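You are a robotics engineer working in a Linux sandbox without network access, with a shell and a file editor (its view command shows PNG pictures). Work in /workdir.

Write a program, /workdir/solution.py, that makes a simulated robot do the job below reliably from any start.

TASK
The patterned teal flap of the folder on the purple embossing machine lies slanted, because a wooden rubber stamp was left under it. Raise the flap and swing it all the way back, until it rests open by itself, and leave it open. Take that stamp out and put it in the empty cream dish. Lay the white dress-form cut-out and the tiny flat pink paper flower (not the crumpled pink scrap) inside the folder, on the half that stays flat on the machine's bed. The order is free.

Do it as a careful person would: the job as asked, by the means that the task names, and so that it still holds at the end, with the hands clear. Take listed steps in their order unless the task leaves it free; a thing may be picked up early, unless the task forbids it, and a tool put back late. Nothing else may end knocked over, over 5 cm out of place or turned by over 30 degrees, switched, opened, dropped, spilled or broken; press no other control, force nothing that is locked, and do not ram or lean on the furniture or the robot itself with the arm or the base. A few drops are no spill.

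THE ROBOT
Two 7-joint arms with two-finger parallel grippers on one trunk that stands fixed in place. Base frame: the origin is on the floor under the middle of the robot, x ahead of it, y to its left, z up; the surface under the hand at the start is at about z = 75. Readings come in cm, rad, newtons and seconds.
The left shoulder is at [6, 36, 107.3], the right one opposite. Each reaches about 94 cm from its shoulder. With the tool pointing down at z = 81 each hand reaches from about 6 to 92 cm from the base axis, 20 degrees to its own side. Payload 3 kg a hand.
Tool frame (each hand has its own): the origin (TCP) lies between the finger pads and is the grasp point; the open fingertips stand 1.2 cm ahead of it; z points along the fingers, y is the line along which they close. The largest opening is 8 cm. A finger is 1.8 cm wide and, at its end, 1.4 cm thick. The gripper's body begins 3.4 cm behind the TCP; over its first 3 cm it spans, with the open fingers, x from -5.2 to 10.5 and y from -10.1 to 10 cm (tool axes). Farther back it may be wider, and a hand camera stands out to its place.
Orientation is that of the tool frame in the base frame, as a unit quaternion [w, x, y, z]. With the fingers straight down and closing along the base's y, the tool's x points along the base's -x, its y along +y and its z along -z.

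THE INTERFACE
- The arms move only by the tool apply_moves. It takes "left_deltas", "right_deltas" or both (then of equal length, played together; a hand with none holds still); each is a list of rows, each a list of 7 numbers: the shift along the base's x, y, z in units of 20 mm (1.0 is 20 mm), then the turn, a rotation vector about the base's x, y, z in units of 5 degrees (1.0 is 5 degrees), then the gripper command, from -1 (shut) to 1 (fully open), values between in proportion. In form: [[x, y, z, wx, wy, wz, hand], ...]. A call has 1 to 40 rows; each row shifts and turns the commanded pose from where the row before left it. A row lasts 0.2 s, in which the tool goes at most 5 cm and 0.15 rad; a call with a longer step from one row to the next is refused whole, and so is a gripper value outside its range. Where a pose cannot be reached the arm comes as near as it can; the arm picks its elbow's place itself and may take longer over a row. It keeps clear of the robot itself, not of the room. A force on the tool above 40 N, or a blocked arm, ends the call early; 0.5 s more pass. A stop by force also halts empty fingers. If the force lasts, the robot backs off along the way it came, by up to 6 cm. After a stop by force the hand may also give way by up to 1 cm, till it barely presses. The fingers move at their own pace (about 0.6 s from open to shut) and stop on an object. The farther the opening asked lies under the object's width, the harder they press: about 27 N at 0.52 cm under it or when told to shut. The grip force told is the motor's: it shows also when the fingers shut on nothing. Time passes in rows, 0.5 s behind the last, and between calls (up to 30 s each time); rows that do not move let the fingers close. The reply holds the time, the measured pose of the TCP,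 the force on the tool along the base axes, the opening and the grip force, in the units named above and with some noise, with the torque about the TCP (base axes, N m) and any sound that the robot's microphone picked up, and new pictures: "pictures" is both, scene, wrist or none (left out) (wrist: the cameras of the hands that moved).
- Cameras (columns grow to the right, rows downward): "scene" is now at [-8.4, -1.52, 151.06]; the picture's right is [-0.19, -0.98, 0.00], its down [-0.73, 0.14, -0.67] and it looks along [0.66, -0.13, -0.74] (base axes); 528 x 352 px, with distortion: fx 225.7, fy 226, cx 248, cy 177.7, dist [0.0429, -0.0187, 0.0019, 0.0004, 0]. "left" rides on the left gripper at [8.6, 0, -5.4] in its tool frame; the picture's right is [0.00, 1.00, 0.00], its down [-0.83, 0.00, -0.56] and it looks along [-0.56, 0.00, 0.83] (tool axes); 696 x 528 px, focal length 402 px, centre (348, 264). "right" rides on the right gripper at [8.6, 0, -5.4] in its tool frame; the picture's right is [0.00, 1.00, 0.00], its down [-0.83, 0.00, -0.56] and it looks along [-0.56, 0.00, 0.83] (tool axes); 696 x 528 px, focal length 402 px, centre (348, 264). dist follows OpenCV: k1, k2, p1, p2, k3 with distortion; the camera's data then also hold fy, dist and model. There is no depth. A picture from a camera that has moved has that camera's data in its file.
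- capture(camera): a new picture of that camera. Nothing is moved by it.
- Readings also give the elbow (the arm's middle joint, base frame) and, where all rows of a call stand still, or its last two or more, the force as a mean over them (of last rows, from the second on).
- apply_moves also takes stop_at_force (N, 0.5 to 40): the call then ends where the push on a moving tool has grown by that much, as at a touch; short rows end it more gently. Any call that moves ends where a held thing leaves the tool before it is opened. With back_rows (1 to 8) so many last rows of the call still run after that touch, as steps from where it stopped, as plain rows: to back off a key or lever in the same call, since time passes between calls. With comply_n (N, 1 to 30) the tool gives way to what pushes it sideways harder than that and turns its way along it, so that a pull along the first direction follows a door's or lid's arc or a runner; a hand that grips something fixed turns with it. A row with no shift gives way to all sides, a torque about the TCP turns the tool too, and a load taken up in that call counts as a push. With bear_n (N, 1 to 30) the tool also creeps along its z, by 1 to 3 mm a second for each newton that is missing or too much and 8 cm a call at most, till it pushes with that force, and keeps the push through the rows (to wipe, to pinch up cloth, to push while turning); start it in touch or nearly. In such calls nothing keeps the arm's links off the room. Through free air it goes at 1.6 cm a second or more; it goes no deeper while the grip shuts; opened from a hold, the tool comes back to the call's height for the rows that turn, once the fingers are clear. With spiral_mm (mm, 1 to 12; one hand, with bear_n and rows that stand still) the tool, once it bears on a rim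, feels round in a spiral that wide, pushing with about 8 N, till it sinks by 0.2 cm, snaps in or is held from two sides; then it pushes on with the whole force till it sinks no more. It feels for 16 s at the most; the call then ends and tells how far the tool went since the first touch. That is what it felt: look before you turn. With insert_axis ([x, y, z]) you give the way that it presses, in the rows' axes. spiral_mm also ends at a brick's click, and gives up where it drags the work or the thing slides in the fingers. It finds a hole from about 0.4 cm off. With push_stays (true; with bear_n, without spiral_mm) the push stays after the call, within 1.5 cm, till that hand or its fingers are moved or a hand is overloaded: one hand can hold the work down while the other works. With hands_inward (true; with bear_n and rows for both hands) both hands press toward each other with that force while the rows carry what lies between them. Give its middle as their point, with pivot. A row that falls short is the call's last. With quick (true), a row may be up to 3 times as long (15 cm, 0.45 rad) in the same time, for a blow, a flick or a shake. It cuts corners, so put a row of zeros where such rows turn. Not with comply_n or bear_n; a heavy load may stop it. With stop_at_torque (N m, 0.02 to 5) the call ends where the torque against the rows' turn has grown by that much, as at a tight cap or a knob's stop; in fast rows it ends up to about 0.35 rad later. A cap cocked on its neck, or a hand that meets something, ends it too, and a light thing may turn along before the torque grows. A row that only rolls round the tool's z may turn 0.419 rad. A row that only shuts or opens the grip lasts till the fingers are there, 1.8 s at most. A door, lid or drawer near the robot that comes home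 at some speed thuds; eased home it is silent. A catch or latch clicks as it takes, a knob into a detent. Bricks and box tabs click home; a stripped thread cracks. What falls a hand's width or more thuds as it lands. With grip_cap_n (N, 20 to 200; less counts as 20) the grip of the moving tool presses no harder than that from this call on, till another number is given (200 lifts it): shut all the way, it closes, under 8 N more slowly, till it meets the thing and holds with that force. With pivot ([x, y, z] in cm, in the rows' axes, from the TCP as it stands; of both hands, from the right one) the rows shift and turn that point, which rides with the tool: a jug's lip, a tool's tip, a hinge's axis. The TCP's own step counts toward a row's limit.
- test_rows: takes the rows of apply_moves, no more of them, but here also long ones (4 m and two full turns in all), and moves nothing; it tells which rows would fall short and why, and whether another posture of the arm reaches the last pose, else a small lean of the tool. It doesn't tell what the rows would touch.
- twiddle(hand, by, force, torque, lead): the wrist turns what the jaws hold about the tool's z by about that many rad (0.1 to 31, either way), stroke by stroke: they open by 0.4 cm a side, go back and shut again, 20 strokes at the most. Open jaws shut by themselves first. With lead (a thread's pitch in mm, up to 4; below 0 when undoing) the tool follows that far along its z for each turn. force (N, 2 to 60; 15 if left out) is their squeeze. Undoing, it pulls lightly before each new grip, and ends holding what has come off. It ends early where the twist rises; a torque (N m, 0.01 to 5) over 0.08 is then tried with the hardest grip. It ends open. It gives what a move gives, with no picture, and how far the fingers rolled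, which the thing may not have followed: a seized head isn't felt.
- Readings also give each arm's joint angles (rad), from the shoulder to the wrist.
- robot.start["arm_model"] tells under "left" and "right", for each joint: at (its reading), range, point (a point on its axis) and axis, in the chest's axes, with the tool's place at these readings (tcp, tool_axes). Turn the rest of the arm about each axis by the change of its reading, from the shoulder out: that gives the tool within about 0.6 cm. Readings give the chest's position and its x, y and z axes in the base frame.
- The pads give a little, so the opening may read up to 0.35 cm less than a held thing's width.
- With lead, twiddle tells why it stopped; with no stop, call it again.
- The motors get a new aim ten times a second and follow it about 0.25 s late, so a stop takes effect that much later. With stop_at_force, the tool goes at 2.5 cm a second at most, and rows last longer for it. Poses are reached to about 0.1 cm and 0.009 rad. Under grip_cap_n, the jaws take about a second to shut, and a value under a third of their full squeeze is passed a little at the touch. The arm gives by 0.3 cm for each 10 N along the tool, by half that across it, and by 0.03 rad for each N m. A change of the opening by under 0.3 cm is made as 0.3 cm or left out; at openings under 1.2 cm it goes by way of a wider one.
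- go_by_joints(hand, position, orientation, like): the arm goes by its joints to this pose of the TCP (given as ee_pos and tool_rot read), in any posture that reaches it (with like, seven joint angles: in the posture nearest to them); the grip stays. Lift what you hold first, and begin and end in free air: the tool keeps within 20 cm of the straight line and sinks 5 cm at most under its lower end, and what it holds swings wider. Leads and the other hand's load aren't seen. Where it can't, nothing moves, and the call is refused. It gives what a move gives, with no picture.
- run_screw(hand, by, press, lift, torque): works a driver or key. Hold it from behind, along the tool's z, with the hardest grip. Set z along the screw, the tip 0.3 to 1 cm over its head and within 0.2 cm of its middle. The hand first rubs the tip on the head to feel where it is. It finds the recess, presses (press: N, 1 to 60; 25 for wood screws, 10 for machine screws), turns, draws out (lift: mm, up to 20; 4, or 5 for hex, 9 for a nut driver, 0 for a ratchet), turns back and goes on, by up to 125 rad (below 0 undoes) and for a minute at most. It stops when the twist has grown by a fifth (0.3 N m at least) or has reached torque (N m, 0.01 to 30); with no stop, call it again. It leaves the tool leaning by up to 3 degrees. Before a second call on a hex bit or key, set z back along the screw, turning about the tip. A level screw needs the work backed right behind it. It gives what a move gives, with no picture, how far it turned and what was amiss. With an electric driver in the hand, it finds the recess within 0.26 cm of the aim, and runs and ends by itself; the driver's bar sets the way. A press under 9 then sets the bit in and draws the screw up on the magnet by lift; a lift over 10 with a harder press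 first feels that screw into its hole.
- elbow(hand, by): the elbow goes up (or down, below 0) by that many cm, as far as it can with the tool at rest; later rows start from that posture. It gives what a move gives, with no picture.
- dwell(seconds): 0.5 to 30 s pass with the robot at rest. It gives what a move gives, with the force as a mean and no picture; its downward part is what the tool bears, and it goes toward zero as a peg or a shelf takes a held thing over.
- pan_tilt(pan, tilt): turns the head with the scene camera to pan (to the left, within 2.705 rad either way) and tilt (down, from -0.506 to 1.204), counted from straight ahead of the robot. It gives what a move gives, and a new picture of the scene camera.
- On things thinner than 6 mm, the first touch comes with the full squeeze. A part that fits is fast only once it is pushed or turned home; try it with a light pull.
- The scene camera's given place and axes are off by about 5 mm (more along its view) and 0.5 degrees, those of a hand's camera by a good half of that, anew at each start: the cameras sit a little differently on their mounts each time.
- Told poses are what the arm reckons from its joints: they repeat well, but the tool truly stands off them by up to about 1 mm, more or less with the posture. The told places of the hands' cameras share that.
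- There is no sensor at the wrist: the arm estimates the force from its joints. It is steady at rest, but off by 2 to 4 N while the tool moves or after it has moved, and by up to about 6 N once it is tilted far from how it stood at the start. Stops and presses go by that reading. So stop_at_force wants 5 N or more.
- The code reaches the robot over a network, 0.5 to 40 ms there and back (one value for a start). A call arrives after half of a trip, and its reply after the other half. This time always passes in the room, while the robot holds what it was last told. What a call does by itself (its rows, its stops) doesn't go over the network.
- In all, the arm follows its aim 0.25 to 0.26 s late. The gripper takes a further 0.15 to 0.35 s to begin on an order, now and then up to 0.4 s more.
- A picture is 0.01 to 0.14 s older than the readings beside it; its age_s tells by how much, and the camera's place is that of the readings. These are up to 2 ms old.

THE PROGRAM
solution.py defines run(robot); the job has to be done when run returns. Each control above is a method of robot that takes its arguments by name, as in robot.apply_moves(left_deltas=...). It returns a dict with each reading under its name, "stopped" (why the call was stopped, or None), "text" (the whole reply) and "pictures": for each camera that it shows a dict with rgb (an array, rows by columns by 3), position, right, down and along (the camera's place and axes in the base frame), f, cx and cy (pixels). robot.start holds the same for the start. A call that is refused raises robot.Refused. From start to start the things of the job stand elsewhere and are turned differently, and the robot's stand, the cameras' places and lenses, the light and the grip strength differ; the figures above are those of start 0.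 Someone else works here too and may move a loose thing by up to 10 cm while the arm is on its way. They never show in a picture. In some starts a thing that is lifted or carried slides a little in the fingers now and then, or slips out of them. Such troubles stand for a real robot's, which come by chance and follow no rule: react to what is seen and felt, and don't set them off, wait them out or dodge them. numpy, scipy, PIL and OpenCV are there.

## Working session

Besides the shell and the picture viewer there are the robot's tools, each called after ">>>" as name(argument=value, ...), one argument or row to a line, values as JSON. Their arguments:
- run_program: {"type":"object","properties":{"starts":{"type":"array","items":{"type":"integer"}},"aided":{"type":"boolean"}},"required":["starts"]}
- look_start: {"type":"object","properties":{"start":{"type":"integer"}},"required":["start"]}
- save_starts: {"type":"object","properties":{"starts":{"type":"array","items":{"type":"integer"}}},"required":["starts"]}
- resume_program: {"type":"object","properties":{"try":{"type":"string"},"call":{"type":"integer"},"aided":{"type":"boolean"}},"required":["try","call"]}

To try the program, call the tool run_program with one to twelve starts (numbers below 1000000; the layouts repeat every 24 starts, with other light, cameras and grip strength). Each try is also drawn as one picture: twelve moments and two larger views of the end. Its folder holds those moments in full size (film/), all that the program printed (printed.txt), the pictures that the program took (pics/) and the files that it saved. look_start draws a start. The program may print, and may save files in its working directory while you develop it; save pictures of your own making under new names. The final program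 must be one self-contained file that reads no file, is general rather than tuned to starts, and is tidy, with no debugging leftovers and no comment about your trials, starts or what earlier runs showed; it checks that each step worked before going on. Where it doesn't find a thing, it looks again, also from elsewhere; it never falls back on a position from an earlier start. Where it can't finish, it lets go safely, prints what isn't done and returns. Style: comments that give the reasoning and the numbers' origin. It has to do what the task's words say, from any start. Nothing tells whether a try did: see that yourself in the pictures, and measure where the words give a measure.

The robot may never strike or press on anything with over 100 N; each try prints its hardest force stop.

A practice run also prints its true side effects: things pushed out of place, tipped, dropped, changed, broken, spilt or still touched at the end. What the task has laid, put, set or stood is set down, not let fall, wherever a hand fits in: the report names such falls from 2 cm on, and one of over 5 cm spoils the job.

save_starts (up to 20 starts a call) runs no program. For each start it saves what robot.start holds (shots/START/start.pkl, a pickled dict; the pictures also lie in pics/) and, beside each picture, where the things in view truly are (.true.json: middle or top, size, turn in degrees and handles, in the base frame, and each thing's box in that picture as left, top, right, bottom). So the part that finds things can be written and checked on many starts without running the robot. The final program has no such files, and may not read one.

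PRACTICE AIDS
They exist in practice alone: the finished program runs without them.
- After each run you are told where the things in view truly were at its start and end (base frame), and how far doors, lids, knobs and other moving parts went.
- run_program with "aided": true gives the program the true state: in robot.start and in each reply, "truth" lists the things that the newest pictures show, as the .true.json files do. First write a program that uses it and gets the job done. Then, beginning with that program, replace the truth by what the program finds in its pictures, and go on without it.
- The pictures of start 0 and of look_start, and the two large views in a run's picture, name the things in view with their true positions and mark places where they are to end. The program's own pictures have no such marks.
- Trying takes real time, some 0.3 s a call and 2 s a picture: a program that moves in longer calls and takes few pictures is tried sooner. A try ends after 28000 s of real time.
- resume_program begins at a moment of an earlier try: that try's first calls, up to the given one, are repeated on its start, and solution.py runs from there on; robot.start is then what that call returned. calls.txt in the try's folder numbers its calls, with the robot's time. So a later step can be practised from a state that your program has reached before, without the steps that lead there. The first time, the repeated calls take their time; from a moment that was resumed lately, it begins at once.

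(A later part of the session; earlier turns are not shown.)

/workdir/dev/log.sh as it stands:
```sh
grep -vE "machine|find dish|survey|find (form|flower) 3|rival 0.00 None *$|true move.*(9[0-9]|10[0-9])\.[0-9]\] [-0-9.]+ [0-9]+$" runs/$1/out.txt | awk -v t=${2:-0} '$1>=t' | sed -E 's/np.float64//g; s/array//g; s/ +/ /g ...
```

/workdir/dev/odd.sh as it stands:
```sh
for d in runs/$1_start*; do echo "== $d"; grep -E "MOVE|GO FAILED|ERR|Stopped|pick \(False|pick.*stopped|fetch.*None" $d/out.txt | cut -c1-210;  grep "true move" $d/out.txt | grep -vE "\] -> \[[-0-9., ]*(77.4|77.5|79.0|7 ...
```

>>> run_program(
  starts=[100,101,102,103,104,105,106,107,108,109,110,111],
  aided=true,
)

```text
start 100: the program ran to its end; ended at 289 s after 110 calls; force stops 0; side effects: none; picture: runs/045_start100/film.png
truly, at the start (base frame, cm): embossing folder lid middle [81.1, 2.8, 81.4], turned to 20.5 degrees (shut 0.0, open 150.0); rubber stamp middle [80.9, -0.5, 80.2], turned -90.0 degrees; dish top [71.0, 19.7, 75.7], turned -161.0 degrees; chipboard dress form middle [56.8, 0.0, 75.2], turned -90.0 degrees; embossing folder top [80.9, 2.5, 78.9], turned -90.0 degrees; paper flower middle [56.0, 8.0, 75.3], turned -90.0 degrees; punch lever middle [66.8, -17.5, 80.6], turned to -0.0 degrees (shut 0.0, open 20.0); circle punch middle [63.5, -19.5, 77.5], turned -90.0 degrees; card strip middle [60.5, -8.5, 75.0], turned -86.0 degrees; bead tub middle [58.0, 19.0, 77.8], turned -90.0 degrees; paper pad middle [61.4, -35.4, 75.2], turned -110.0 degrees; card kit pack middle [66.2, -32.9, 75.6], turned -110.0 degrees; card blank middle [40.0, -40.0, 75.0], turned -90.0 degrees; cream rosette middle [73.6, -32.7, 76.7]; bead dish middle [71.0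, 19.7, 76.6], turned -161.0 degrees; blush rosette middle [77.2, -36.0, 78.6]
truly, at the end (base frame, cm): embossing folder lid middle [81.1, 14.9, 82.4], turned to 150.0 degrees (shut 0.0, open 150.0); rubber stamp middle [70.8, 19.7, 77.4], turned 164.0 degrees; dish top [71.0, 19.7, 75.7], turned -161.0 degrees; chipboard dress form middle [79.1, -0.5, 79.0], turned -90.0 degrees; embossing folder top [80.9, 2.5, 78.9], turned -90.0 degrees; paper flower middle [77.0, 4.5, 79.1], turned -67.0 degrees; card blank middle [40.0, -40.0, 75.0], turned -90.0 degrees; bead tub middle [58.0, 19.0, 77.8], turned -90.0 degrees; paper pad middle [61.4, -35.4, 75.2], turned -110.0 degrees; punch lever middle [66.8, -17.5, 80.6], turned to -0.0 degrees (shut 0.0, open 20.0); card kit pack middle [66.2, -32.9, 75.6], turned -110.0 degrees; punch ram middle [66.5, -17.5, 78.6], slid to -0.0 (shut 0.0, open 1.6); circle punch middle [63.5, -19.5, 77.5], turned -90.0 degrees; bead dish middle [71.0, 19.7, 76.6], turned -161.0 degrees; card strip middle [60.5, -8.5, 75.0], turned -86.0 degrees; cream rosette middle [73.6, -32.7, 76.7]
truly, parts that move: embossing folder lid turns from 0 (shut) to 150 (open) degrees: 20.5 at the start, 20.5 to 150 on the way, 150 at the end; punch lever turns from 0 (shut) to 20 (open) degrees: -0 at the start, -0 to -0 on the way, -0 at the end; embosser bed slides from 0 (shut) to 228 (open) mm: -0 at the start, -0 to -0 on the way, 0 at the end; punch ram slides from 0 (shut) to 16 (open) mm: -0 at the start, -0 to -0 on the way, -0 at the end; embosser crank turns from 0 (shut) to 360 (open) degrees: -0 at the start, -0 to -0 on the way, 0 at the end; embosser roller turns from 0 (shut) to 360 (open) degrees: -0 at the start, -0 to -0 on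 the way, 0 at the end
Done: the flap lies open, the stamp is in the dish, the form and the flower are in the folder.

start 101: the program ran to its end; ended at 260 s after 106 calls; force stops 0; side effects: none; picture: runs/045_start101/film.png
truly, at the start (base frame, cm): embossing folder lid middle [81.1, -7.2, 81.4], turned to 20.5 degrees (shut 0.0, open 150.0); rubber stamp middle [80.9, -10.5, 80.2], turned -90.0 degrees; dish top [66.6, 8.8, 75.7], turned -178.0 degrees; chipboard dress form middle [56.8, -10.0, 75.2], turned -90.0 degrees; embossing folder top [80.9, -7.5, 78.9], turned -90.0 degrees; paper flower middle [56.0, -2.0, 75.3], turned -90.0 degrees; punch lever middle [66.8, -27.5, 80.6], turned to -0.0 degrees (shut 0.0, open 20.0); circle punch middle [63.5, -29.5, 77.5], turned -90.0 degrees; card strip middle [60.5, -18.5, 75.0], turned -86.0 degrees; crumpled paper scrap middle [80.4, -23.8, 76.0]; embosser crank middle [93.5, -20.2, 87.7], turned to -0.0 degrees (shut 0.0, open 360.0); card kit pack middle [66.2, -42.9, 75.6], turned -110.0 degrees; cream rosette middle [73.6, -42.7, 76.7]; embosser bed middle [81.1, -7.5, 78.5], slid to -0.0 (shut 0.0, open 22.8); bead tub middle [58.0, 9.0, 77.8], turned -90.0 degrees; paper pad middle [61.4, -45.4, 75.2], turned -110.0 degrees
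truly, at the end (base frame, cm): embossing folder lid middle [81.1, 4.9, 82.4], turned to 150.0 degrees (shut 0.0, open 150.0); rubber stamp middle [66.6, 8.7, 77.4], turned -74.0 degrees; dish top [66.6, 8.8, 75.7], turned -177.0 degrees; chipboard dress form middle [79.1, -10.4, 79.0], turned -90.0 degrees; embossing folder top [80.9, -7.5, 78.9], turned -90.0 degrees; paper flower middle [76.9, -5.4, 79.1], turned -67.0 degrees; punch lever middle [66.8, -27.5, 80.6], turned to -0.0 degrees (shut 0.0, open 20.0); circle punch middle [63.5, -29.5, 77.5], turned -90.0 degrees; card strip middle [60.5, -18.5, 75.0], turned -86.0 degrees; card blank middle [40.0, -50.0, 75.0], turned -90.0 degrees; bead tub middle [58.0, 9.0, 77.8], turned -90.0 degrees; paper pad middle [61.4, -45.4, 75.2], turned -110.0 degrees; card kit pack middle [66.2, -42.9, 75.6], turned -110.0 degrees; bead dish middle [66.6, 8.8, 76.6], turned -177.0 degrees; cream rosette middle [73.6, -42.7, 76.7]; blush rosette middle [77.2, -46.0, 78.6]
truly, parts that move: embossing folder lid turns from 0 (shut) to 150 (open) degrees: 20.5 at the start, 20.5 to 150 on the way, 150 at the end; punch lever turns from 0 (shut) to 20 (open) degrees: -0 at the start, -0 to -0 on the way, -0 at the end; embosser crank turns from 0 (shut) to 360 (open) degrees: -0 at the start, -0 to 0.1 on the way, 0.1 at the end; embosser bed slides from 0 (shut) to 228 (open) mm: -0 at the start, -0 to -0 on the way, 0 at the end; embosser roller turns from 0 (shut) to 360 (open) degrees: -0 at the start, -0 to -0 on the way, 0 at the end; punch ram slides from 0 (shut) to 16 (open) mm: -0 at the start, -0 to -0 on the way, -0 at the end
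Done: the flap lies open, the stamp is in the dish, the form and the flower are in the folder.

start 102: the program ran to its end; ended at 294 s after 110 calls; force stops 0; side effects: none; picture: runs/045_start102/film.png
truly, at the start (base frame, cm): embossing folder lid middle [76.1, 2.8, 81.4], turned to 20.5 degrees (shut 0.0, open 150.0); rubber stamp middle [75.9, -0.5, 80.2], turned -90.0 degrees; dish top [68.5, 20.2, 75.7], turned 69.0 degrees; chipboard dress form middle [51.8, 0.0, 75.2], turned -90.0 degrees; embossing folder top [75.9, 2.5, 78.9], turned -90.0 degrees; paper flower middle [51.0, 8.0, 75.3], turned -90.0 degrees; punch lever middle [61.8, -17.5, 80.6], turned to -0.0 degrees (shut 0.0, open 20.0); circle punch middle [58.5, -19.5, 77.5], turned -90.0 degrees; bead tub middle [53.0, 19.0, 77.8], turned -90.0 degrees; bead dish middle [68.5, 20.2, 76.6], turned 69.0 degrees; card strip middle [55.5, -8.5, 75.0], turned -86.0 degrees; cream rosette middle [68.6, -32.7, 76.7]; card kit pack middle [61.2, -32.9, 75.6], turned -110.0 degrees; crumpled paper scrap middle [75.4, -13.8, 76.0]; embosser crank middle [88.5, -10.2, 87.7], turned to -0.0 degrees (shut 0.0, open 360.0); blush rosette middle [72.2, -36.0, 78.6]
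truly, at the end (base frame, cm): embossing folder lid middle [76.1, 14.9, 82.4], turned to 150.0 degrees (shut 0.0, open 150.0); rubber stamp middle [68.5, 20.1, 77.4], turned -120.0 degrees; dish top [68.5, 20.2, 75.7], turned 70.0 degrees; chipboard dress form middle [73.6, -0.3, 79.0], turned -90.0 degrees; embossing folder top [75.9, 2.5, 78.9], turned -90.0 degrees; paper flower middle [71.8, 4.6, 79.1], turned -69.0 degrees; bead tub middle [53.0, 19.0, 77.8], turned -90.0 degrees; punch lever middle [61.8, -17.5, 80.6], turned to -0.0 degrees (shut 0.0, open 20.0); paper pad middle [56.4, -35.4, 75.2], turned -110.0 degrees; punch ram middle [61.5, -17.5, 78.6], slid to -0.0 (shut 0.0, open 1.6); card kit pack middle [61.2, -32.9, 75.6], turned -110.0 degrees; card blank middle [35.0, -40.0, 75.0], turned -90.0 degrees; circle punch middle [58.5, -19.5, 77.5], turned -90.0 degrees; cream rosette middle [68.6, -32.7, 76.7]; bead dish middle [68.5, 20.2, 76.6], turned 70.0 degrees; blush rosette middle [72.2, -36.0, 78.6]
truly, parts that move: embossing folder lid turns from 0 (shut) to 150 (open) degrees: 20.5 at the start, 20.5 to 150 on the way, 150 at the end; punch lever turns from 0 (shut) to 20 (open) degrees: -0 at the start, -0 to -0 on the way, -0 at the end; embosser crank turns from 0 (shut) to 360 (open) degrees: -0 at the start, -0 to -0 on the way, 0 at the end; embosser bed slides from 0 (shut) to 228 (open) mm: -0 at the start, -0 to -0 on the way, 0 at the end; punch ram slides from 0 (shut) to 16 (open) mm: -0 at the start, -0 to -0 on the way, -0 at the end; embosser roller turns from 0 (shut) to 360 (open) degrees: -0 at the start, -0 to -0 on the way, 0 at the end
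Done: the flap lies open, the stamp is in the dish, the form and the flower are in the folder.

start 103: the program ran to its end; ended at 358 s after 141 calls; force stops 0; side effects: none; picture: runs/045_start103/film.png
truly, at the start (base frame, cm): embossing folder lid middle [81.1, -12.2, 81.4], turned to 20.5 degrees (shut 0.0, open 150.0); rubber stamp middle [80.9, -15.5, 80.2], turned -90.0 degrees; dish top [75.3, 3.6, 75.7], turned 93.0 degrees; chipboard dress form middle [56.8, -15.0, 75.2], turned -90.0 degrees; embossing folder top [80.9, -12.5, 78.9], turned -90.0 degrees; paper flower middle [56.0, -7.0, 75.3], turned -90.0 degrees; bead tub middle [58.0, 4.0, 77.8], turned -90.0 degrees; punch lever middle [66.8, -32.5, 80.6], turned to -0.0 degrees (shut 0.0, open 20.0); bead dish middle [75.3, 3.6, 76.6], turned 93.0 degrees; card strip middle [60.5, -23.5, 75.0], turned -86.0 degrees
truly, at the end (base frame, cm): embossing folder lid middle [81.1, -0.1, 82.4], turned to 150.0 degrees (shut 0.0, open 150.0); rubber stamp middle [75.3, 3.5, 77.5], turned 134.0 degrees; dish top [75.3, 3.6, 75.7], turned 93.0 degrees; chipboard dress form middle [78.9, -15.4, 79.0], turned -90.0 degrees; embossing folder top [80.9, -12.5, 78.9], turned -90.0 degrees; paper flower middle [77.2, -10.4, 79.1], turned -67.0 degrees; punch lever middle [66.8, -32.5, 80.6], turned to -0.0 degrees (shut 0.0, open 20.0); card strip middle [60.5, -23.5, 75.0], turned -86.0 degrees; circle punch middle [63.5, -34.5, 77.5], turned -90.0 degrees; paper pad middle [61.4, -50.4, 75.2], turned -109.0 degrees; card blank middle [40.0, -55.0, 75.0], turned -90.0 degrees; bead tub middle [58.0, 4.0, 77.8], turned -90.0 degrees; card kit pack middle [66.2, -47.9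, 75.6], turned -109.0 degrees; cream rosette middle [73.6, -47.7, 76.7]; crumpled paper scrap middle [80.4, -28.8, 76.0]
truly, parts that move: embossing folder lid turns from 0 (shut) to 150 (open) degrees: 20.5 at the start, 20.5 to 150 on the way, 150 at the end; punch lever turns from 0 (shut) to 20 (open) degrees: -0 at the start, -0 to -0 on the way, -0 at the end; embosser bed slides from 0 (shut) to 228 (open) mm: -0 at the start, -0 to -0 on the way, 0 at the end; embosser crank turns from 0 (shut) to 360 (open) degrees: -0 at the start, -0 to -0 on the way, 0 at the end; embosser roller turns from 0 (shut) to 360 (open) degrees: -0 at the start, -0 to -0 on the way, 0 at the end; punch ram slides from 0 (shut) to 16 (open) mm: -0 at the start, -0 to -0 on the way, -0 at the end
Done: the flap lies open, the stamp is in the dish, the form and the flower are in the folder.

start 104: the program ran to its end; ended at 301 s after 130 calls; force stops 0; side effects: none; picture: runs/045_start104/film.png
truly, at the start (base frame, cm): embossing folder lid middle [81.1, 7.8, 81.4], turned to 20.5 degrees (shut 0.0, open 150.0); rubber stamp middle [80.9, 4.5, 80.2], turned -90.0 degrees; dish top [65.3, 13.8, 75.7], turned 173.0 degrees; chipboard dress form middle [56.8, 5.0, 75.2], turned -90.0 degrees; embossing folder top [80.9, 7.5, 78.9], turned -90.0 degrees; paper flower middle [56.0, 13.0, 75.3], turned -90.0 degrees; punch lever middle [66.8, -12.5, 80.6], turned to -0.0 degrees (shut 0.0, open 20.0); bead tub middle [58.0, 24.0, 77.8], turned -90.0 degrees; circle punch middle [63.5, -14.5, 77.5], turned -90.0 degrees; card strip middle [60.5, -3.5, 75.0], turned -86.0 degrees; card kit pack middle [66.2, -27.9, 75.6], turned -110.0 degrees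; paper pad middle [61.4, -30.4, 75.2], turned -110.0 degrees; cream rosette middle [73.6, -27.7, 76.7]; bead dish middle [65.3, 13.8, 76.6], turned 173.0 degrees
truly, at the end (base frame, cm): embossing folder lid middle [81.1, 19.9, 82.4], turned to 150.0 degrees (shut 0.0, open 150.0); rubber stamp middle [65.3, 13.6, 77.4], turned -88.0 degrees; dish top [65.3, 13.8, 75.7], turned 173.0 degrees; chipboard dress form middle [79.1, 4.6, 79.0], turned -90.0 degrees; embossing folder top [80.9, 7.5, 78.9], turned -90.0 degrees; paper flower middle [76.8, 9.6, 79.1], turned -168.0 degrees; bead tub middle [58.0, 24.0, 77.8], turned -90.0 degrees; card blank middle [40.0, -35.0, 75.0], turned -90.0 degrees; paper pad middle [61.4, -30.4, 75.2], turned -110.0 degrees; card kit pack middle [66.2, -27.9, 75.6], turned -110.0 degrees; punch lever middle [66.8, -12.5, 80.6], turned to -0.0 degrees (shut 0.0, open 20.0); punch ram middle [66.5, -12.5, 78.6], slid to -0.0 (shut 0.0, open 1.6); bead dish middle [65.3, 13.8, 76.6], turned 173.0 degrees; circle punch middle [63.5, -14.5, 77.5], turned -90.0 degrees; cream rosette middle [73.6, -27.7, 76.7]; blush rosette middle [77.2, -31.0, 78.6]
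truly, parts that move: embossing folder lid turns from 0 (shut) to 150 (open) degrees: 20.5 at the start, 20.5 to 150 on the way, 150 at the end; punch lever turns from 0 (shut) to 20 (open) degrees: -0 at the start, -0 to -0 on the way, -0 at the end; embosser bed slides from 0 (shut) to 228 (open) mm: -0 at the start, -0 to -0 on the way, 0 at the end; punch ram slides from 0 (shut) to 16 (open) mm: -0 at the start, -0 to -0 on the way, -0 at the end; embosser crank turns from 0 (shut) to 360 (open) degrees: -0 at the start, -0 to -0 on the way, 0 at the end; embosser roller turns from 0 (shut) to 360 (open) degrees: -0 at the start, -0 to -0 on the way, 0 at the end
Done: the flap lies open, the stamp is in the dish, the form and the flower are in the folder.

start 105: the program ran to its end; ended at 262 s after 106 calls; force stops 0; side effects: none; picture: runs/045_start105/film.png
truly, at the start (base frame, cm): embossing folder lid middle [81.1, -2.2, 81.4], turned to 20.5 degrees (shut 0.0, open 150.0); rubber stamp middle [80.9, -5.5, 80.2], turned -90.0 degrees; dish top [70.2, 15.0, 75.7], turned 6.0 degrees; chipboard dress form middle [56.8, -5.0, 75.2], turned -90.0 degrees; embossing folder top [80.9, -2.5, 78.9], turned -90.0 degrees; paper flower middle [56.0, 3.0, 75.3], turned -90.0 degrees; bead tub middle [58.0, 14.0, 77.8], turned -90.0 degrees; punch lever middle [66.8, -22.5, 80.6], turned to -0.0 degrees (shut 0.0, open 20.0); bead dish middle [70.2, 15.0, 76.6], turned 6.0 degrees; card strip middle [60.5, -13.5, 75.0], turned -86.0 degrees; circle punch middle [63.5, -24.5, 77.5], turned -90.0 degrees; card kit pack middle [66.2, -37.9, 75.6], turned -110.0 degrees; paper pad middle [61.4, -40.4, 75.2], turned -110.0 degrees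; embosser bed middle [81.1, -2.5, 78.5], slid to -0.0 (shut 0.0, open 22.8); crumpled paper scrap middle [80.4, -18.8, 76.0]; cream rosette middle [73.6, -37.7, 76.7]
truly, at the end (base frame, cm): embossing folder lid middle [81.1, 9.9, 82.4], turned to 150.0 degrees (shut 0.0, open 150.0); rubber stamp middle [70.2, 14.7, 77.4], turned -98.0 degrees; dish top [70.2, 15.0, 75.7], turned 6.0 degrees; chipboard dress form middle [79.1, -5.3, 79.0], turned -90.0 degrees; embossing folder top [80.9, -2.5, 78.9], turned -90.0 degrees; paper flower middle [76.9, -0.4, 79.1], turned -69.0 degrees; punch lever middle [66.8, -22.5, 80.6], turned to -0.0 degrees (shut 0.0, open 20.0); card blank middle [40.0, -45.0, 75.0], turned -90.0 degrees; bead tub middle [58.0, 14.0, 77.8], turned -90.0 degrees; punch ram middle [66.5, -22.5, 78.6], slid to -0.0 (shut 0.0, open 1.6); paper pad middle [61.4, -40.4, 75.2], turned -110.0 degrees; circle punch middle [63.5, -24.5, 77.5], turned -90.0 degrees; card kit pack middle [66.2, -37.9, 75.6], turned -110.0 degrees; card strip middle [60.5, -13.5, 75.0], turned -86.0 degrees; bead dish middle [70.2, 15.0, 76.6], turned 6.0 degrees; cream rosette middle [73.6, -37.7, 76.7]
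truly, parts that move: embossing folder lid turns from 0 (shut) to 150 (open) degrees: 20.5 at the start, 20.5 to 150 on the way, 150 at the end; punch lever turns from 0 (shut) to 20 (open) degrees: -0 at the start, -0 to -0 on the way, -0 at the end; embosser bed slides from 0 (shut) to 228 (open) mm: -0 at the start, -0 to -0 on the way, 0 at the end; embosser crank turns from 0 (shut) to 360 (open) degrees: -0 at the start, -0 to -0 on the way, 0 at the end; punch ram slides from 0 (shut) to 16 (open) mm: -0 at the start, -0 to -0 on the way, -0 at the end; embosser roller turns from 0 (shut) to 360 (open) degrees: -0 at the start, -0 to -0 on the way, 0 at the end
Done: the flap lies open, the stamp is in the dish, the form and the flower are in the folder.

start 106: the program ran to its end; ended at 284 s after 110 calls; force stops 0; side effects: none; picture: runs/045_start106/film.png
truly, at the start (base frame, cm): embossing folder lid middle [76.1, 2.8, 81.4], turned to 20.5 degrees (shut 0.0, open 150.0); rubber stamp middle [75.9, -0.5, 80.2], turned -90.0 degrees; dish top [68.3, 19.9, 75.7], turned 82.0 degrees; chipboard dress form middle [51.8, 0.0, 75.2], turned -90.0 degrees; embossing folder top [75.9, 2.5, 78.9], turned -90.0 degrees; paper flower middle [51.0, 8.0, 75.3], turned -90.0 degrees; punch lever middle [61.8, -17.5, 80.6], turned to -0.0 degrees (shut 0.0, open 20.0); circle punch middle [58.5, -19.5, 77.5], turned -90.0 degrees; card kit pack middle [61.2, -32.9, 75.6], turned -110.0 degrees; paper pad middle [56.4, -35.4, 75.2], turned -110.0 degrees; bead tub middle [53.0, 19.0, 77.8], turned -90.0 degrees; cream rosette middle [68.6, -32.7, 76.7]; card strip middle [55.5, -8.5, 75.0], turned -86.0 degrees; blush rosette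 middle [72.2, -36.0, 78.6]; bead dish middle [68.3, 19.9, 76.6], turned 82.0 degrees; powder jar lid middle [72.8, -37.0, 77.6], turned -90.0 degrees
truly, at the end (base frame, cm): embossing folder lid middle [76.1, 14.9, 82.4], turned to 150.0 degrees (shut 0.0, open 150.0); rubber stamp middle [68.3, 19.7, 77.4], turned -122.0 degrees; dish top [68.3, 19.9, 75.7], turned 82.0 degrees; chipboard dress form middle [73.3, -0.5, 79.0], turned -91.0 degrees; embossing folder top [75.9, 2.5, 78.9], turned -90.0 degrees; paper flower middle [71.6, 4.5, 79.1], turned -69.0 degrees; bead tub middle [53.0, 19.0, 77.8], turned -90.0 degrees; punch lever middle [61.8, -17.5, 80.6], turned to -0.0 degrees (shut 0.0, open 20.0); paper pad middle [56.4, -35.4, 75.2], turned -110.0 degrees; punch ram middle [61.5, -17.5, 78.6], slid to -0.0 (shut 0.0, open 1.6); card kit pack middle [61.2, -32.9, 75.6], turned -110.0 degrees; card blank middle [35.0, -40.0, 75.0], turned -90.0 degrees; circle punch middle [58.5, -19.5, 77.5], turned -90.0 degrees; cream rosette middle [68.6, -32.7, 76.7]; blush rosette middle [72.2, -36.0, 78.6]; bead dish middle [68.3, 19.9, 76.6], turned 82.0 degrees
truly, parts that move: embossing folder lid turns from 0 (shut) to 150 (open) degrees: 20.5 at the start, 20.5 to 150 on the way, 150 at the end; punch lever turns from 0 (shut) to 20 (open) degrees: -0 at the start, -0 to -0 on the way, -0 at the end; embosser bed slides from 0 (shut) to 228 (open) mm: -0 at the start, -0 to -0 on the way, 0 at the end; punch ram slides from 0 (shut) to 16 (open) mm: -0 at the start, -0 to -0 on the way, -0 at the end; embosser crank turns from 0 (shut) to 360 (open) degrees: -0 at the start, -0 to -0 on the way, 0 at the end; embosser roller turns from 0 (shut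) to 360 (open) degrees: -0 at the start, -0 to -0 on the way, 0 at the end
Done: the flap lies open, the stamp is in the dish, the form and the flower are in the folder.

start 107: the program ran to its end; ended at 272 s after 106 calls; force stops 0; side effects: bead tub was pushed out of place; picture: runs/045_start107/film.png
truly, at the start (base frame, cm): embossing folder lid middle [81.1, -2.2, 81.4], turned to 20.5 degrees (shut 0.0, open 150.0); rubber stamp middle [80.9, -5.5, 80.2], turned -90.0 degrees; dish top [69.7, 15.5, 75.7], turned 123.0 degrees; chipboard dress form middle [56.8, -5.0, 75.2], turned -90.0 degrees; embossing folder top [80.9, -2.5, 78.9], turned -90.0 degrees; paper flower middle [56.0, 3.0, 75.3], turned -90.0 degrees; punch lever middle [66.8, -22.5, 80.6], turned to -0.0 degrees (shut 0.0, open 20.0); circle punch middle [63.5, -24.5, 77.5], turned -90.0 degrees; embosser crank middle [93.5, -15.2, 87.7], turned to -0.0 degrees (shut 0.0, open 360.0); card strip middle [60.5, -13.5, 75.0], turned -86.0 degrees; crumpled paper scrap middle [80.4, -18.8, 76.0]; cream rosette middle [73.6, -37.7, 76.7]; card kit pack middle [66.2, -37.9, 75.6], turned -110.0 degrees; embosser bed middle [81.1, -2.5, 78.5], slid to -0.0 (shut 0.0, open 22.8); blush rosette middle [77.2, -41.0, 78.6]; rinse glass middle [90.0, -23.0, 79.3], turned -90.0 degrees
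truly, at the end (base frame, cm): embossing folder lid middle [81.1, 9.9, 82.4], turned to 150.0 degrees (shut 0.0, open 150.0); rubber stamp middle [69.9, 15.5, 77.4], turned -15.0 degrees; dish top [69.7, 15.5, 75.7], turned 123.0 degrees; chipboard dress form middle [79.1, -5.3, 79.0], turned -90.0 degrees; embossing folder top [80.9, -2.5, 78.9], turned -90.0 degrees; paper flower middle [77.0, -0.2, 79.1], turned -36.0 degrees; bead tub middle [57.1, 19.1, 77.8], turned -104.0 degrees; punch lever middle [66.8, -22.5, 80.6], turned to -0.0 degrees (shut 0.0, open 20.0); card blank middle [40.0, -45.0, 75.0], turned -90.0 degrees; punch ram middle [66.5, -22.5, 78.6], slid to -0.0 (shut 0.0, open 1.6); paper pad middle [61.4, -40.4, 75.2], turned -110.0 degrees; circle punch middle [63.5, -24.5, 77.5], turned -90.0 degrees; card kit pack middle [66.2, -37.9, 75.6], turned -110.0 degrees; card strip middle [60.5, -13.5, 75.0], turned -86.0 degrees; bead dish middle [69.7, 15.5, 76.6], turned 123.0 degrees; cream rosette middle [73.6, -37.7, 76.7]
truly, parts that move: embossing folder lid turns from 0 (shut) to 150 (open) degrees: 20.5 at the start, 20.5 to 150 on the way, 150 at the end; punch lever turns from 0 (shut) to 20 (open) degrees: -0 at the start, -0 to -0 on the way, -0 at the end; embosser crank turns from 0 (shut) to 360 (open) degrees: -0 at the start, -0 to -0 on the way, 0 at the end; embosser bed slides from 0 (shut) to 228 (open) mm: -0 at the start, -0 to -0 on the way, 0 at the end; embosser roller turns from 0 (shut) to 360 (open) degrees: -0 at the start, -0 to -0 on the way, 0 at the end; punch ram slides from 0 (shut) to 16 (open) mm: -0 at the start, -0 to -0 on the way, -0 at the end
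Done: the flap lies open, the stamp is in the dish, the form and the flower are in the folder.

start 108: the program ran to its end; ended at 260 s after 106 calls; force stops 0; side effects: none; picture: runs/045_start108/film.png
truly, at the start (base frame, cm): embossing folder lid middle [76.1, -2.2, 81.4], turned to 20.5 degrees (shut 0.0, open 150.0); rubber stamp middle [75.9, -5.5, 80.2], turned -90.0 degrees; dish top [66.3, 15.1, 75.7], turned -125.0 degrees; chipboard dress form middle [51.8, -5.0, 75.2], turned -90.0 degrees; embossing folder top [75.9, -2.5, 78.9], turned -90.0 degrees; paper flower middle [51.0, 3.0, 75.3], turned -90.0 degrees; punch lever middle [61.8, -22.5, 80.6], turned to -0.0 degrees (shut 0.0, open 20.0); card strip middle [55.5, -13.5, 75.0], turned -86.0 degrees; circle punch middle [58.5, -24.5, 77.5], turned -90.0 degrees; bead tub middle [53.0, 14.0, 77.8], turned -90.0 degrees; card kit pack middle [61.2, -37.9, 75.6], turned -110.0 degrees; crumpled paper scrap middle [75.4, -18.8, 76.0]; paper pad middle [56.4, -40.4, 75.2], turned -110.0 degrees; bead dish middle [66.3, 15.1, 76.6], turned -125.0 degrees; cream rosette middle [68.6, -37.7, 76.7]; embosser bed middle [76.1, -2.5, 78.5], slid to -0.0 (shut 0.0, open 22.8)
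truly, at the end (base frame, cm): embossing folder lid middle [76.1, 9.9, 82.4], turned to 150.0 degrees (shut 0.0, open 150.0); rubber stamp middle [66.1, 14.9, 77.4], turned -119.0 degrees; dish top [66.3, 15.1, 75.7], turned -125.0 degrees; chipboard dress form middle [74.2, -5.5, 79.0], turned -90.0 degrees; embossing folder top [75.9, -2.5, 78.9], turned -90.0 degrees; paper flower middle [71.9, -0.4, 79.1], turned -89.0 degrees; punch lever middle [61.8, -22.5, 80.6], turned to -0.0 degrees (shut 0.0, open 20.0); punch ram middle [61.5, -22.5, 78.6], slid to -0.0 (shut 0.0, open 1.6); bead tub middle [53.0, 14.0, 77.8], turned -90.0 degrees; circle punch middle [58.5, -24.5, 77.5], turned -90.0 degrees; paper pad middle [56.4, -40.4, 75.2], turned -110.0 degrees; card kit pack middle [61.2, -37.9, 75.6], turned -110.0 degrees; card blank middle [35.0, -45.0, 75.0], turned -90.0 degrees; card strip middle [55.5, -13.5, 75.0], turned -86.0 degrees; cream rosette middle [68.6, -37.7, 76.7]; bead dish middle [66.3, 15.1, 76.6], turned -125.0 degrees
truly, parts that move: embossing folder lid turns from 0 (shut) to 150 (open) degrees: 20.5 at the start, 20.5 to 150 on the way, 150 at the end; punch lever turns from 0 (shut) to 20 (open) degrees: -0 at the start, -0 to -0 on the way, -0 at the end; embosser bed slides from 0 (shut) to 228 (open) mm: -0 at the start, -0 to -0 on the way, 0 at the end; embosser crank turns from 0 (shut) to 360 (open) degrees: -0 at the start, -0 to -0 on the way, 0 at the end; punch ram slides from 0 (shut) to 16 (open) mm: -0 at the start, -0 to -0 on the way, -0 at the end; embosser roller turns from 0 (shut) to 360 (open) degrees: -0 at the start, -0 to -0 on the way, 0 at the end
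Done: the flap lies open, the stamp is in the dish, the form and the flower are in the folder.

start 109: the program ran to its end; ended at 257 s after 106 calls; force stops 0; side effects: none; picture: runs/045_start109/film.png
truly, at the start (base frame, cm): embossing folder lid middle [76.1, -7.2, 81.4], turned to 20.5 degrees (shut 0.0, open 150.0); rubber stamp middle [75.9, -10.5, 80.2], turned -90.0 degrees; dish top [65.2, 10.0, 75.7], turned -82.0 degrees; chipboard dress form middle [51.8, -10.0, 75.2], turned -90.0 degrees; embossing folder top [75.9, -7.5, 78.9], turned -90.0 degrees; paper flower middle [51.0, -2.0, 75.3], turned -90.0 degrees; punch lever middle [61.8, -27.5, 80.6], turned to -0.0 degrees (shut 0.0, open 20.0); circle punch middle [58.5, -29.5, 77.5], turned -90.0 degrees; card kit pack middle [61.2, -42.9, 75.6], turned -109.0 degrees; paper pad middle [56.4, -45.4, 75.2], turned -109.0 degrees; card strip middle [55.5, -18.5, 75.0], turned -86.0 degrees; cream rosette middle [68.6, -42.7, 76.7]; bead tub middle [53.0, 9.0, 77.8], turned -90.0 degrees; bead dish middle [65.2, 10.0, 76.6], turned -82.0 degrees; blush rosette middle [72.2, -46.0, 78.6]; powder jar lid middle [72.8, -47.0, 77.6], turned -90.0 degrees
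truly, at the end (base frame, cm): embossing folder lid middle [76.1, 4.9, 82.4], turned to 150.0 degrees (shut 0.0, open 150.0); rubber stamp middle [65.2, 10.0, 77.4], turned -106.0 degrees; dish top [65.2, 10.0, 75.7], turned -82.0 degrees; chipboard dress form middle [74.2, -10.5, 79.0], turned -90.0 degrees; embossing folder top [75.9, -7.5, 78.9], turned -90.0 degrees; paper flower middle [72.0, -5.6, 79.1], turned -65.0 degrees; punch lever middle [61.8, -27.5, 80.6], turned to -0.0 degrees (shut 0.0, open 20.0); circle punch middle [58.5, -29.5, 77.5], turned -90.0 degrees; card strip middle [55.5, -18.5, 75.0], turned -86.0 degrees; paper pad middle [56.4, -45.4, 75.2], turned -109.0 degrees; card kit pack middle [61.2, -42.9, 75.6], turned -109.0 degrees; bead tub middle [53.0, 9.0, 77.8], turned -90.0 degrees; card blank middle [35.0, -50.0, 75.0], turned -90.0 degrees; cream rosette middle [68.6, -42.7, 76.7]; bead dish middle [65.2, 10.0, 76.6], turned -82.0 degrees; blush rosette middle [72.2, -46.0, 78.6]
truly, parts that move: embossing folder lid turns from 0 (shut) to 150 (open) degrees: 20.5 at the start, 20.5 to 150 on the way, 150 at the end; punch lever turns from 0 (shut) to 20 (open) degrees: -0 at the start, -0 to -0 on the way, -0 at the end; embosser bed slides from 0 (shut) to 228 (open) mm: -0 at the start, -0 to -0 on the way, 0 at the end; embosser crank turns from 0 (shut) to 360 (open) degrees: -0 at the start, -0 to -0 on the way, 0 at the end; embosser roller turns from 0 (shut) to 360 (open) degrees: -0 at the start, -0 to -0 on the way, 0 at the end; punch ram slides from 0 (shut) to 16 (open) mm: -0 at the start, -0 to -0 on the way, -0 at the end
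Done: the flap lies open, the stamp is in the dish, the form and the flower are in the folder.

start 110: the program ran to its end; ended at 529 s after 201 calls; force stops 1, the hardest at 40 N; side effects: none; picture: runs/045_start110/film.png
truly, at the start (base frame, cm): embossing folder lid middle [81.1, -2.2, 81.4], turned to 20.5 degrees (shut 0.0, open 150.0); rubber stamp middle [80.9, -5.5, 80.2], turned -90.0 degrees; dish top [70.6, 14.9, 75.7], turned 25.0 degrees; chipboard dress form middle [56.8, -5.0, 75.2], turned -90.0 degrees; embossing folder top [80.9, -2.5, 78.9], turned -90.0 degrees; paper flower middle [56.0, 3.0, 75.3], turned -90.0 degrees; punch lever middle [66.8, -22.5, 80.6], turned to -0.0 degrees (shut 0.0, open 20.0); bead tub middle [58.0, 14.0, 77.8], turned -90.0 degrees; circle punch middle [63.5, -24.5, 77.5], turned -90.0 degrees; bead dish middle [70.6, 14.9, 76.6], turned 25.0 degrees; card kit pack middle [66.2, -37.9, 75.6], turned -110.0 degrees; cream rosette middle [73.6, -37.7, 76.7]; blush rosette middle [77.2, -41.0, 78.6]; paper pad middle [61.4, -40.4, 75.2], turned -110.0 degrees; pearl paint cap middle [81.3, -47.8, 83.2], turned -30.0 degrees; pearl paint cap middle [83.2, -45.8, 83.2], turned 10.0 degrees
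truly, at the end (base frame, cm): embossing folder lid middle [81.1, 9.9, 82.4], turned to 150.0 degrees (shut 0.0, open 150.0); rubber stamp middle [70.5, 14.7, 77.4], turned -130.0 degrees; dish top [70.6, 14.9, 75.7], turned 25.0 degrees; chipboard dress form middle [82.1, -6.0, 79.0], turned 74.0 degrees; embossing folder top [80.9, -2.5, 78.9], turned -90.0 degrees; paper flower middle [76.8, -0.3, 79.1], turned -112.0 degrees; punch lever middle [66.8, -22.5, 80.6], turned to -0.0 degrees (shut 0.0, open 20.0); bead tub middle [58.0, 14.0, 77.8], turned -90.0 degrees; card blank middle [40.0, -45.0, 75.0], turned -90.0 degrees; punch ram middle [66.5, -22.5, 78.6], slid to -0.0 (shut 0.0, open 1.6); paper pad middle [61.4, -40.4, 75.2], turned -110.0 degrees; circle punch middle [63.5, -24.5, 77.5], turned -90.0 degrees; card kit pack middle [66.2, -37.9, 75.6], turned -110.0 degrees; card strip middle [60.5, -13.5, 75.0], turned -86.0 degrees; cream rosette middle [73.6, -37.7, 76.7]; bead dish middle [70.6, 14.9, 76.6], turned 25.0 degrees
truly, parts that move: embossing folder lid turns from 0 (shut) to 150 (open) degrees: 20.5 at the start, 20.5 to 150 on the way, 150 at the end; punch lever turns from 0 (shut) to 20 (open) degrees: -0 at the start, -0 to -0 on the way, -0 at the end; embosser bed slides from 0 (shut) to 228 (open) mm: -0 at the start, -0 to -0 on the way, 0 at the end; embosser crank turns from 0 (shut) to 360 (open) degrees: -0 at the start, -0 to -0 on the way, 0 at the end; embosser roller turns from 0 (shut) to 360 (open) degrees: -0 at the start, -0 to -0 on the way, 0 at the end; punch ram slides from 0 (shut) to 16 (open) mm: -0 at the start, -0 to -0 on the way, -0 at the end
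Done: the flap lies open, the stamp is in the dish, the form and the flower are in the folder.

start 111: the program ran to its end; ended at 271 s after 106 calls; force stops 0; side effects: none; picture: runs/045_start111/film.png
truly, at the start (base frame, cm): embossing folder lid middle [76.1, -2.2, 81.4], turned to 20.5 degrees (shut 0.0, open 150.0); rubber stamp middle [75.9, -5.5, 80.2], turned -90.0 degrees; dish top [66.5, 15.8, 75.7], turned 176.0 degrees; chipboard dress form middle [51.8, -5.0, 75.2], turned -90.0 degrees; embossing folder top [75.9, -2.5, 78.9], turned -90.0 degrees; paper flower middle [51.0, 3.0, 75.3], turned -90.0 degrees; punch lever middle [61.8, -22.5, 80.6], turned to -0.0 degrees (shut 0.0, open 20.0); bead tub middle [53.0, 14.0, 77.8], turned -90.0 degrees; circle punch middle [58.5, -24.5, 77.5], turned -90.0 degrees; bead dish middle [66.5, 15.8, 76.6], turned 176.0 degrees; embosser crank middle [88.5, -15.2, 87.7], turned to -0.0 degrees (shut 0.0, open 360.0); cream rosette middle [68.6, -37.7, 76.7]; card kit pack middle [61.2, -37.9, 75.6], turned -110.0 degrees; blush rosette middle [72.2, -41.0, 78.6]; card strip middle [55.5, -13.5, 75.0], turned -86.0 degrees; crumpled paper scrap middle [75.4, -18.8, 76.0]
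truly, at the end (base frame, cm): embossing folder lid middle [76.1, 9.9, 82.4], turned to 150.0 degrees (shut 0.0, open 150.0); rubber stamp middle [66.4, 15.7, 77.4], turned -118.0 degrees; dish top [66.5, 15.8, 75.7], turned 176.0 degrees; chipboard dress form middle [74.1, -5.4, 79.0], turned -90.0 degrees; embossing folder top [75.9, -2.5, 78.9], turned -90.0 degrees; paper flower middle [72.1, -0.4, 79.1], turned -67.0 degrees; punch lever middle [61.8, -22.5, 80.6], turned to -0.0 degrees (shut 0.0, open 20.0); punch ram middle [61.5, -22.5, 78.6], slid to -0.0 (shut 0.0, open 1.6); bead tub middle [53.0, 14.0, 77.8], turned -90.0 degrees; circle punch middle [58.5, -24.5, 77.5], turned -90.0 degrees; paper pad middle [56.4, -40.4, 75.2], turned -110.0 degrees; card kit pack middle [61.2, -37.9, 75.6], turned -110.0 degrees; card blank middle [35.0, -45.0, 75.0], turned -90.0 degrees; card strip middle [55.5, -13.5, 75.0], turned -86.0 degrees; cream rosette middle [68.6, -37.7, 76.7]; bead dish middle [66.5, 15.8, 76.6], turned 176.0 degrees
truly, parts that move: embossing folder lid turns from 0 (shut) to 150 (open) degrees: 20.5 at the start, 20.5 to 150 on the way, 150 at the end; punch lever turns from 0 (shut) to 20 (open) degrees: -0 at the start, -0 to -0 on the way, -0 at the end; embosser crank turns from 0 (shut) to 360 (open) degrees: -0 at the start, -0 to 0.1 on the way, 0.1 at the end; embosser bed slides from 0 (shut) to 228 (open) mm: -0 at the start, -0 to -0 on the way, 0 at the end; punch ram slides from 0 (shut) to 16 (open) mm: -0 at the start, -0 to -0 on the way, -0 at the end; embosser roller turns from 0 (shut) to 360 (open) degrees: -0 at the start, -0 to 0.1 on the way, 0.1 at the end
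Done: the flap lies open, the stamp is in the dish, the form and the flower are in the folder.
```

```bash
cd /workdir; bash dev/odd.sh 045; echo; bash dev/log.sh 045_start107 0 28; grep -E "survey|tub" runs/045_start107/out.txt | head
```

```text
== runs/045_start100
== runs/045_start101
== runs/045_start102
== runs/045_start103
79   MOVE right stopped in row 7 (right hand): the held thing left the tool; the commanded pose is now the measured  off [ 2.51  0.03 -0.07 -0.12  0.11  0.22]
231   MOVE right stopped in row 8 (right hand): the held thing left the tool; the commanded pose is now the measured  off [-9.08  0.12  0.04  0.29  0.23 -0.23]
238    true move chipboard dress form [56.8, -15.0, 75.2] -> [66.7, -15.0, 75.2] -86.0 0
== runs/045_start104
218   MOVE left stopped in row 11 (left hand): the held thing left the tool; the commanded pose is now the measured  off [-0.36  0.01  0.12 -0.82  0.09  0.31]
273   MOVE left None off [-0.08  0.05 -0.43 -0.1   0.1   0.06]
== runs/045_start105
== runs/045_start106
60   find stamp 3 pic 5 fit 0.62 rival 0.20 (array([75.34, -0.74, 78.9 ]), 90) [-0.56 -0.24  0.  ] ERR
114   find stamp 3 pic 10 fit 0.44 rival 0.21 (array([67.83, 19.28, 76.2 ]), 60) [-0.47 -0.42  0.4 ] ERR
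266   find stamp 3 pic 21 fit 0.46 rival 0.16 (array([67.83, 19.28, 76.2 ]), 60) [-0.47 -0.42  0.4 ] ERR
== runs/045_start107
== runs/045_start108
== runs/045_start109
== runs/045_start110
227   MOVE right stopped in row 10 (right hand): the held thing left the tool; the commanded pose is now the measured off [-4.64  0.01 -0.1   0.14 -0.25  0.36]
237 fetch ('form', 'folder', np.float64(150.0), None) cpu 0
273   MOVE right stopped in row 35 (right hand): the force on the tool passed its limit at 40 N (the readings are fro off [ 0.92 -0.09 -0.41 -0.23  0.23 -0.23]
283 fetch ('form', 'folder', np.float64(150.0), None) cpu 0
320   MOVE right None off [ 0.43 -0.06 -0.41  0.   -0.34 -0.57]
322   MOVE right None off [-0.52  0.02 -0.54  0.11  0.11  0.46]
330 fetch ('form', 'folder', np.float64(150.0), None) cpu 0
366   MOVE right None off [-0.28 -0.01 -0.51  0.    0.11  0.46]
454   MOVE right stopped in row 5 (right hand): the held thing left the tool; the commanded pose is now the measured  off [-12.82   2.02  -0.02 -12.82  -0.05   0.11]
233    true move chipboard dress form [56.8, -5.0, 75.2] -> [70.0, -5.6, 75.2] -177.0 0
279    true move chipboard dress form [70.0, -5.6, 75.2] -> [68.1, -5.5, 75.2] -177.0 0
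326    true move chipboard dress form [68.1, -5.5, 75.2] -> [67.9, -5.8, 75.2] 173.0 0
370    true move chipboard dress form [67.9, -5.8, 75.2] -> [64.6, -5.7, 75.2] 171.0 0
461    true move paper flower [56.0, 3.0, 75.3] -> [59.7, 3.5, 75.2] -113.0 0
== runs/045_start111

9 swing (101.0, ('right', ([77.95, -7.2 , 83.53, -1. , 39.97, -2.36]), ([ 78.01, 6.33, 90.88, 2.58, -10.18, -29.12])))
51 find stamp 3 pic 5 fit 0.59 rival 0.19 (([80.77, -5.5 , 78.9 ]), 90) [-0.13 0. 0. ]
51 fetch ('stamp', 'dish', (99.0), ('right', ([ 80.57, -5.66, 81.57, 0. , 8. , -10. ]), 5.8)) cpu 15
75 find stamp 1 pic 6 fit 0.62 rival 0.25 (([80.77, -5.5 , 78.9 ]), 90) [-0.13 0. 0. ]
84 pick (True, 5.79, 42.5, None)
93 true move rubber stamp [80.9, -5.5, 80.2] -> [69.8, 15.6, 81.5] -16.0 8
100 set_down (([69.72, 15.27, 79.6 , 75. , 9.66, -2.59]), 5.79)
105 true move rubber stamp [69.8, 15.6, 81.5] -> [69.9, 15.5, 77.4] -15.0 8
109 find stamp 3 pic 10 fit 0.39 rival 0.12 (([69.94, 15.47, 76.2 ]), 170) [ 0.04 -0.03 0.5 ]
109 swing (150.0, ('left', ([78.01, 5.91, 90.95, 0.36, -8.98, -7.99]), ([ 78.05, 14.5 , 85.05, 0.36, -34.99, -1.96])))
149 find stamp 3 pic 13 fit 0.38 rival 0.16 (([69.9 , 15.43, 76.2 ]), 170) [-0. -0.07 0.5 ]
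149 fetch ('form', 'folder', (150.0), ('right', ([57.38, -4.93, 76.2 , 0. , 0. , 0. ]), (2.52)))
168 find form 1 pic 14 fit 0.61 rival 0.18 (([57.38, -5.01, 75. ]), 0) [ 0.08 -0.01 0. ]
178 touch right [57.35 -4.97 76.22] F [0.7, -0.2, -0.4]
181 pick (True, 2.46, 20.9, None)
189 touch right [79.56 -5.3 80.28] F [-1.9, 0.2, 0.6]
193 set_down (([79.6 , -5.32, 80.1 , -0.27, 1.15, -2.77]), 2.46)
198 true move chipboard dress form [56.8, -5.0, 75.2] -> [79.1, -5.3, 79.0] -90.0 0
202 find stamp 3 pic 17 fit 0.42 rival 0.14 (([69.86, 15.47, 76.2 ]), 168) [-0.04 -0.03 0.5 ]
202 fetch ('flower', 'folder', (150.0), ('right', ([55.98, 3.07, 76.2 , 5. , 0. , 0. ]), 2.0))
220 find flower 1 pic 18 fit 0.52 rival 0.09 (([55.9 , 2.99, 75. ]), 52) [-0.1 -0.01 0. ]
229 touch right [55.87 3.04 76.23] F [0.3, -0.7, 0.2]
233 pick (True, 1.79, 16.8, None)
240 touch right [76.98 -0.28 80.19] F [1.0, 0.0, 1.2]
243 set_down (([76.93, -0.31, 80.1 , 60. , 1.35, -2.68]), 1.79)
248 true move paper flower [56.0, 3.0, 75.3] -> [77.0, -0.2, 79.1] -36.0 0
252 find stamp 3 pic 21 fit 0.34 rival 0.16 (([69.86, 15.47, 76.2 ]), 168) [-0.04 -0.03 0.5 ]
252 Done: the flap lies open, the stamp is in the dish, the form and the flower are in the folder.
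9 survey 322 cpu 7
51 survey 332 cpu 6
109 survey 298 cpu 6
149 survey 291 cpu 7
202 survey 265 cpu 7
252 survey 238 cpu 7
```

```bash
cd /workdir; bash dev/log.sh 045_start110 60 70 | grep -v "find stamp 3"
```

```text
72 find stamp 1 pic 6 fit 0.61 rival 0.11 (([80.81, -5.57, 78.9 ]), 90) [-0.09 -0.07 0. ]
81 pick (True, 5.82, 30.8, None)
86 set_down (([80.89, -5.71, 81.49, -0.46, 7.8 , 0.43]), 5.82)
94 fetch ('stamp', 'dish', (98.0), ('right', ([80.49, -5.94, 81.59, 0. , 8. , 0. ]), 5.8)) cpu 16
119 find stamp 1 pic 10 fit 0.65 rival 0.12 (([80.81, -5.65, 78.9 ]), 90) [-0.09 -0.05 0. ]
128 pick (True, 5.82, 30.7, None)
136 true move rubber stamp [80.9, -5.6, 80.2] -> [70.2, 14.5, 83.8] -121.0 3
143 set_down (([ 70.17, 14.59, 80.25, -30. , 6.19, -7.86]), 5.82)
148 true move rubber stamp [70.2, 14.5, 83.8] -> [70.5, 14.7, 77.4] -130.0 6
151 swing (150.0, ('left', ([77.9 , 5.64, 90.98, -0.04, -8.03, -7.94]), ([ 77.99, 14.44, 85.05, 0.03, -35.01, -1.76])))
192 fetch ('form', 'folder', (150.0), ('right', ([57.34, -5. , 76.2 , 0. , 0. , 0. ]), (2.52)))
210 find form 1 pic 18 fit 0.60 rival 0.18 (([57.3, -5. , 75. ]), 0) [ 0. -0. 0.]
219 touch right [57.3 -4.95 76.26] F [-2.9, -0.9, 0.0]
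222 pick (True, 2.45, 16.4, None)
227 MOVE right stopped in row 10 (right hand): the held thing left the tool; the commanded pose is now the measured off [-4.64 0.01 -0.1 0.14 -0.25 0.36]
233 true move chipboard dress form [56.8, -5.0, 75.2] -> [70.0, -5.6, 75.2] -177.0 0
237 fetch ('form', 'folder', (150.0), None)
237 drag ('form', ([-10.84, -10.25, 75.15]), ('right', ([-11.19, -10.25, 76.5 ]), ([0., 0., 0.]), ([-5., 0., 0.])))
265 touch right [69.58 -6.22 76.54] F [-1.2, 0.2, 0.2]
273 MOVE right stopped in row 35 (right hand): the force on the tool passed its limit at 40 N (the readings are fro off [ 0.92 -0.09 -0.41 -0.23 0.23 -0.23]
279 true move chipboard dress form [70.0, -5.6, 75.2] -> [68.1, -5.5, 75.2] -177.0 0
283 fetch ('form', 'folder', (150.0), None)
283 drag ('form', ([-12.68, -10.19, 75.15]), ('right', ([-12.68, -10.19, 76.5 ]), ([0., 0., 0.]), ([-5., 0., 0.])))
310 touch right [68.09 -6.14 76.56] F [-1.3, -0.5, 0.5]
320 MOVE right None off [ 0.43 -0.06 -0.41 0. -0.34 -0.57]
322 MOVE right None off [-0.52 0.02 -0.54 0.11 0.11 0.46]
326 true move chipboard dress form [68.1, -5.5, 75.2] -> [67.9, -5.8, 75.2] 173.0 0
330 fetch ('form', 'folder', (150.0), None)
330 drag ('form', ([-13.07, -10.47, 75.15]), ('right', ([-13.07, -10.47, 76.5 ]), ([0., 0., 0.]), ([-5., 0., 0.])))
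355 touch right [67.72 -6.35 76.56] F [-2.6, 0.8, -1.7]
366 MOVE right None off [-0.28 -0.01 -0.51 0. 0.11 0.46]
370 true move chipboard dress form [67.9, -5.8, 75.2] -> [64.6, -5.7, 75.2] 171.0 0
374 fetch ('form', 'folder', (150.0), ('right', ([64.42, -6.24, 76.2 , 40. , 0. , 0. ]), (2.52)))
391 find form 1 pic 31 fit 0.56 rival 0.16 (([64.54, -6.24, 75. ]), 262) [ 0.02 -0.05 0. ]
400 touch right [64.63 -6.27 76.22] F [-1.8, 1.5, 1.2]
404 pick (True, 2.52, 18.3, None)
411 touch right [79.42 -5.37 80.2 ] F [-1.6, -0.2, 0.5]
415 set_down (([79.43, -5.38, 80.1 , -0.6 , 1.16, -2.77]), 2.52)
420 true move chipboard dress form [64.6, -5.7, 75.2] -> [82.1, -6.0, 79.0] 74.0 0
423 fetch ('flower', 'folder', (150.0), ('right', ([55.94, 2.96, 76.2 , 39. , 0. , 0. ]), 2.0))
440 find flower 1 pic 35 fit 0.52 rival 0.16 (([55.94, 2.96, 75. ]), 52) [-0.06 -0.04 0. ]
448 touch right [55.97 2.97 76.22] F [-2.1, 0.0, -0.5]
451 pick (True, 1.81, 18.4, None)
454 MOVE right stopped in row 5 (right hand): the held thing left the tool; the commanded pose is now the measured off [-12.82 2.02 -0.02 -12.82 -0.05 0.11]
461 true move paper flower [56.0, 3.0, 75.3] -> [59.7, 3.5, 75.2] -113.0 0
465 fetch ('flower', 'folder', (150.0), ('right', ([59.62, 3.48, 76.2 , 58. , 0. , 0. ]), 2.0))
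482 find flower 1 pic 39 fit 0.52 rival 0.14 (([59.62, 3.56, 75. ]), 28) [-0.08 0.06 0. ]
490 touch right [59.63 3.58 76.24] F [-1.2, 0.7, 2.0]
493 pick (True, 1.78, 18.7, None)
500 touch right [76.97 -0.4 80.17] F [-1.7, 0.3, 1.0]
503 set_down (([76.84, -0.33, 80.1 , 60. , 0. , 0. ]), 1.78)
508 true move paper flower [59.7, 3.5, 75.2] -> [76.8, -0.3, 79.1] -112.0 0
512 Done: the flap lies open, the stamp is in the dish, the form and the flower are in the folder.
```

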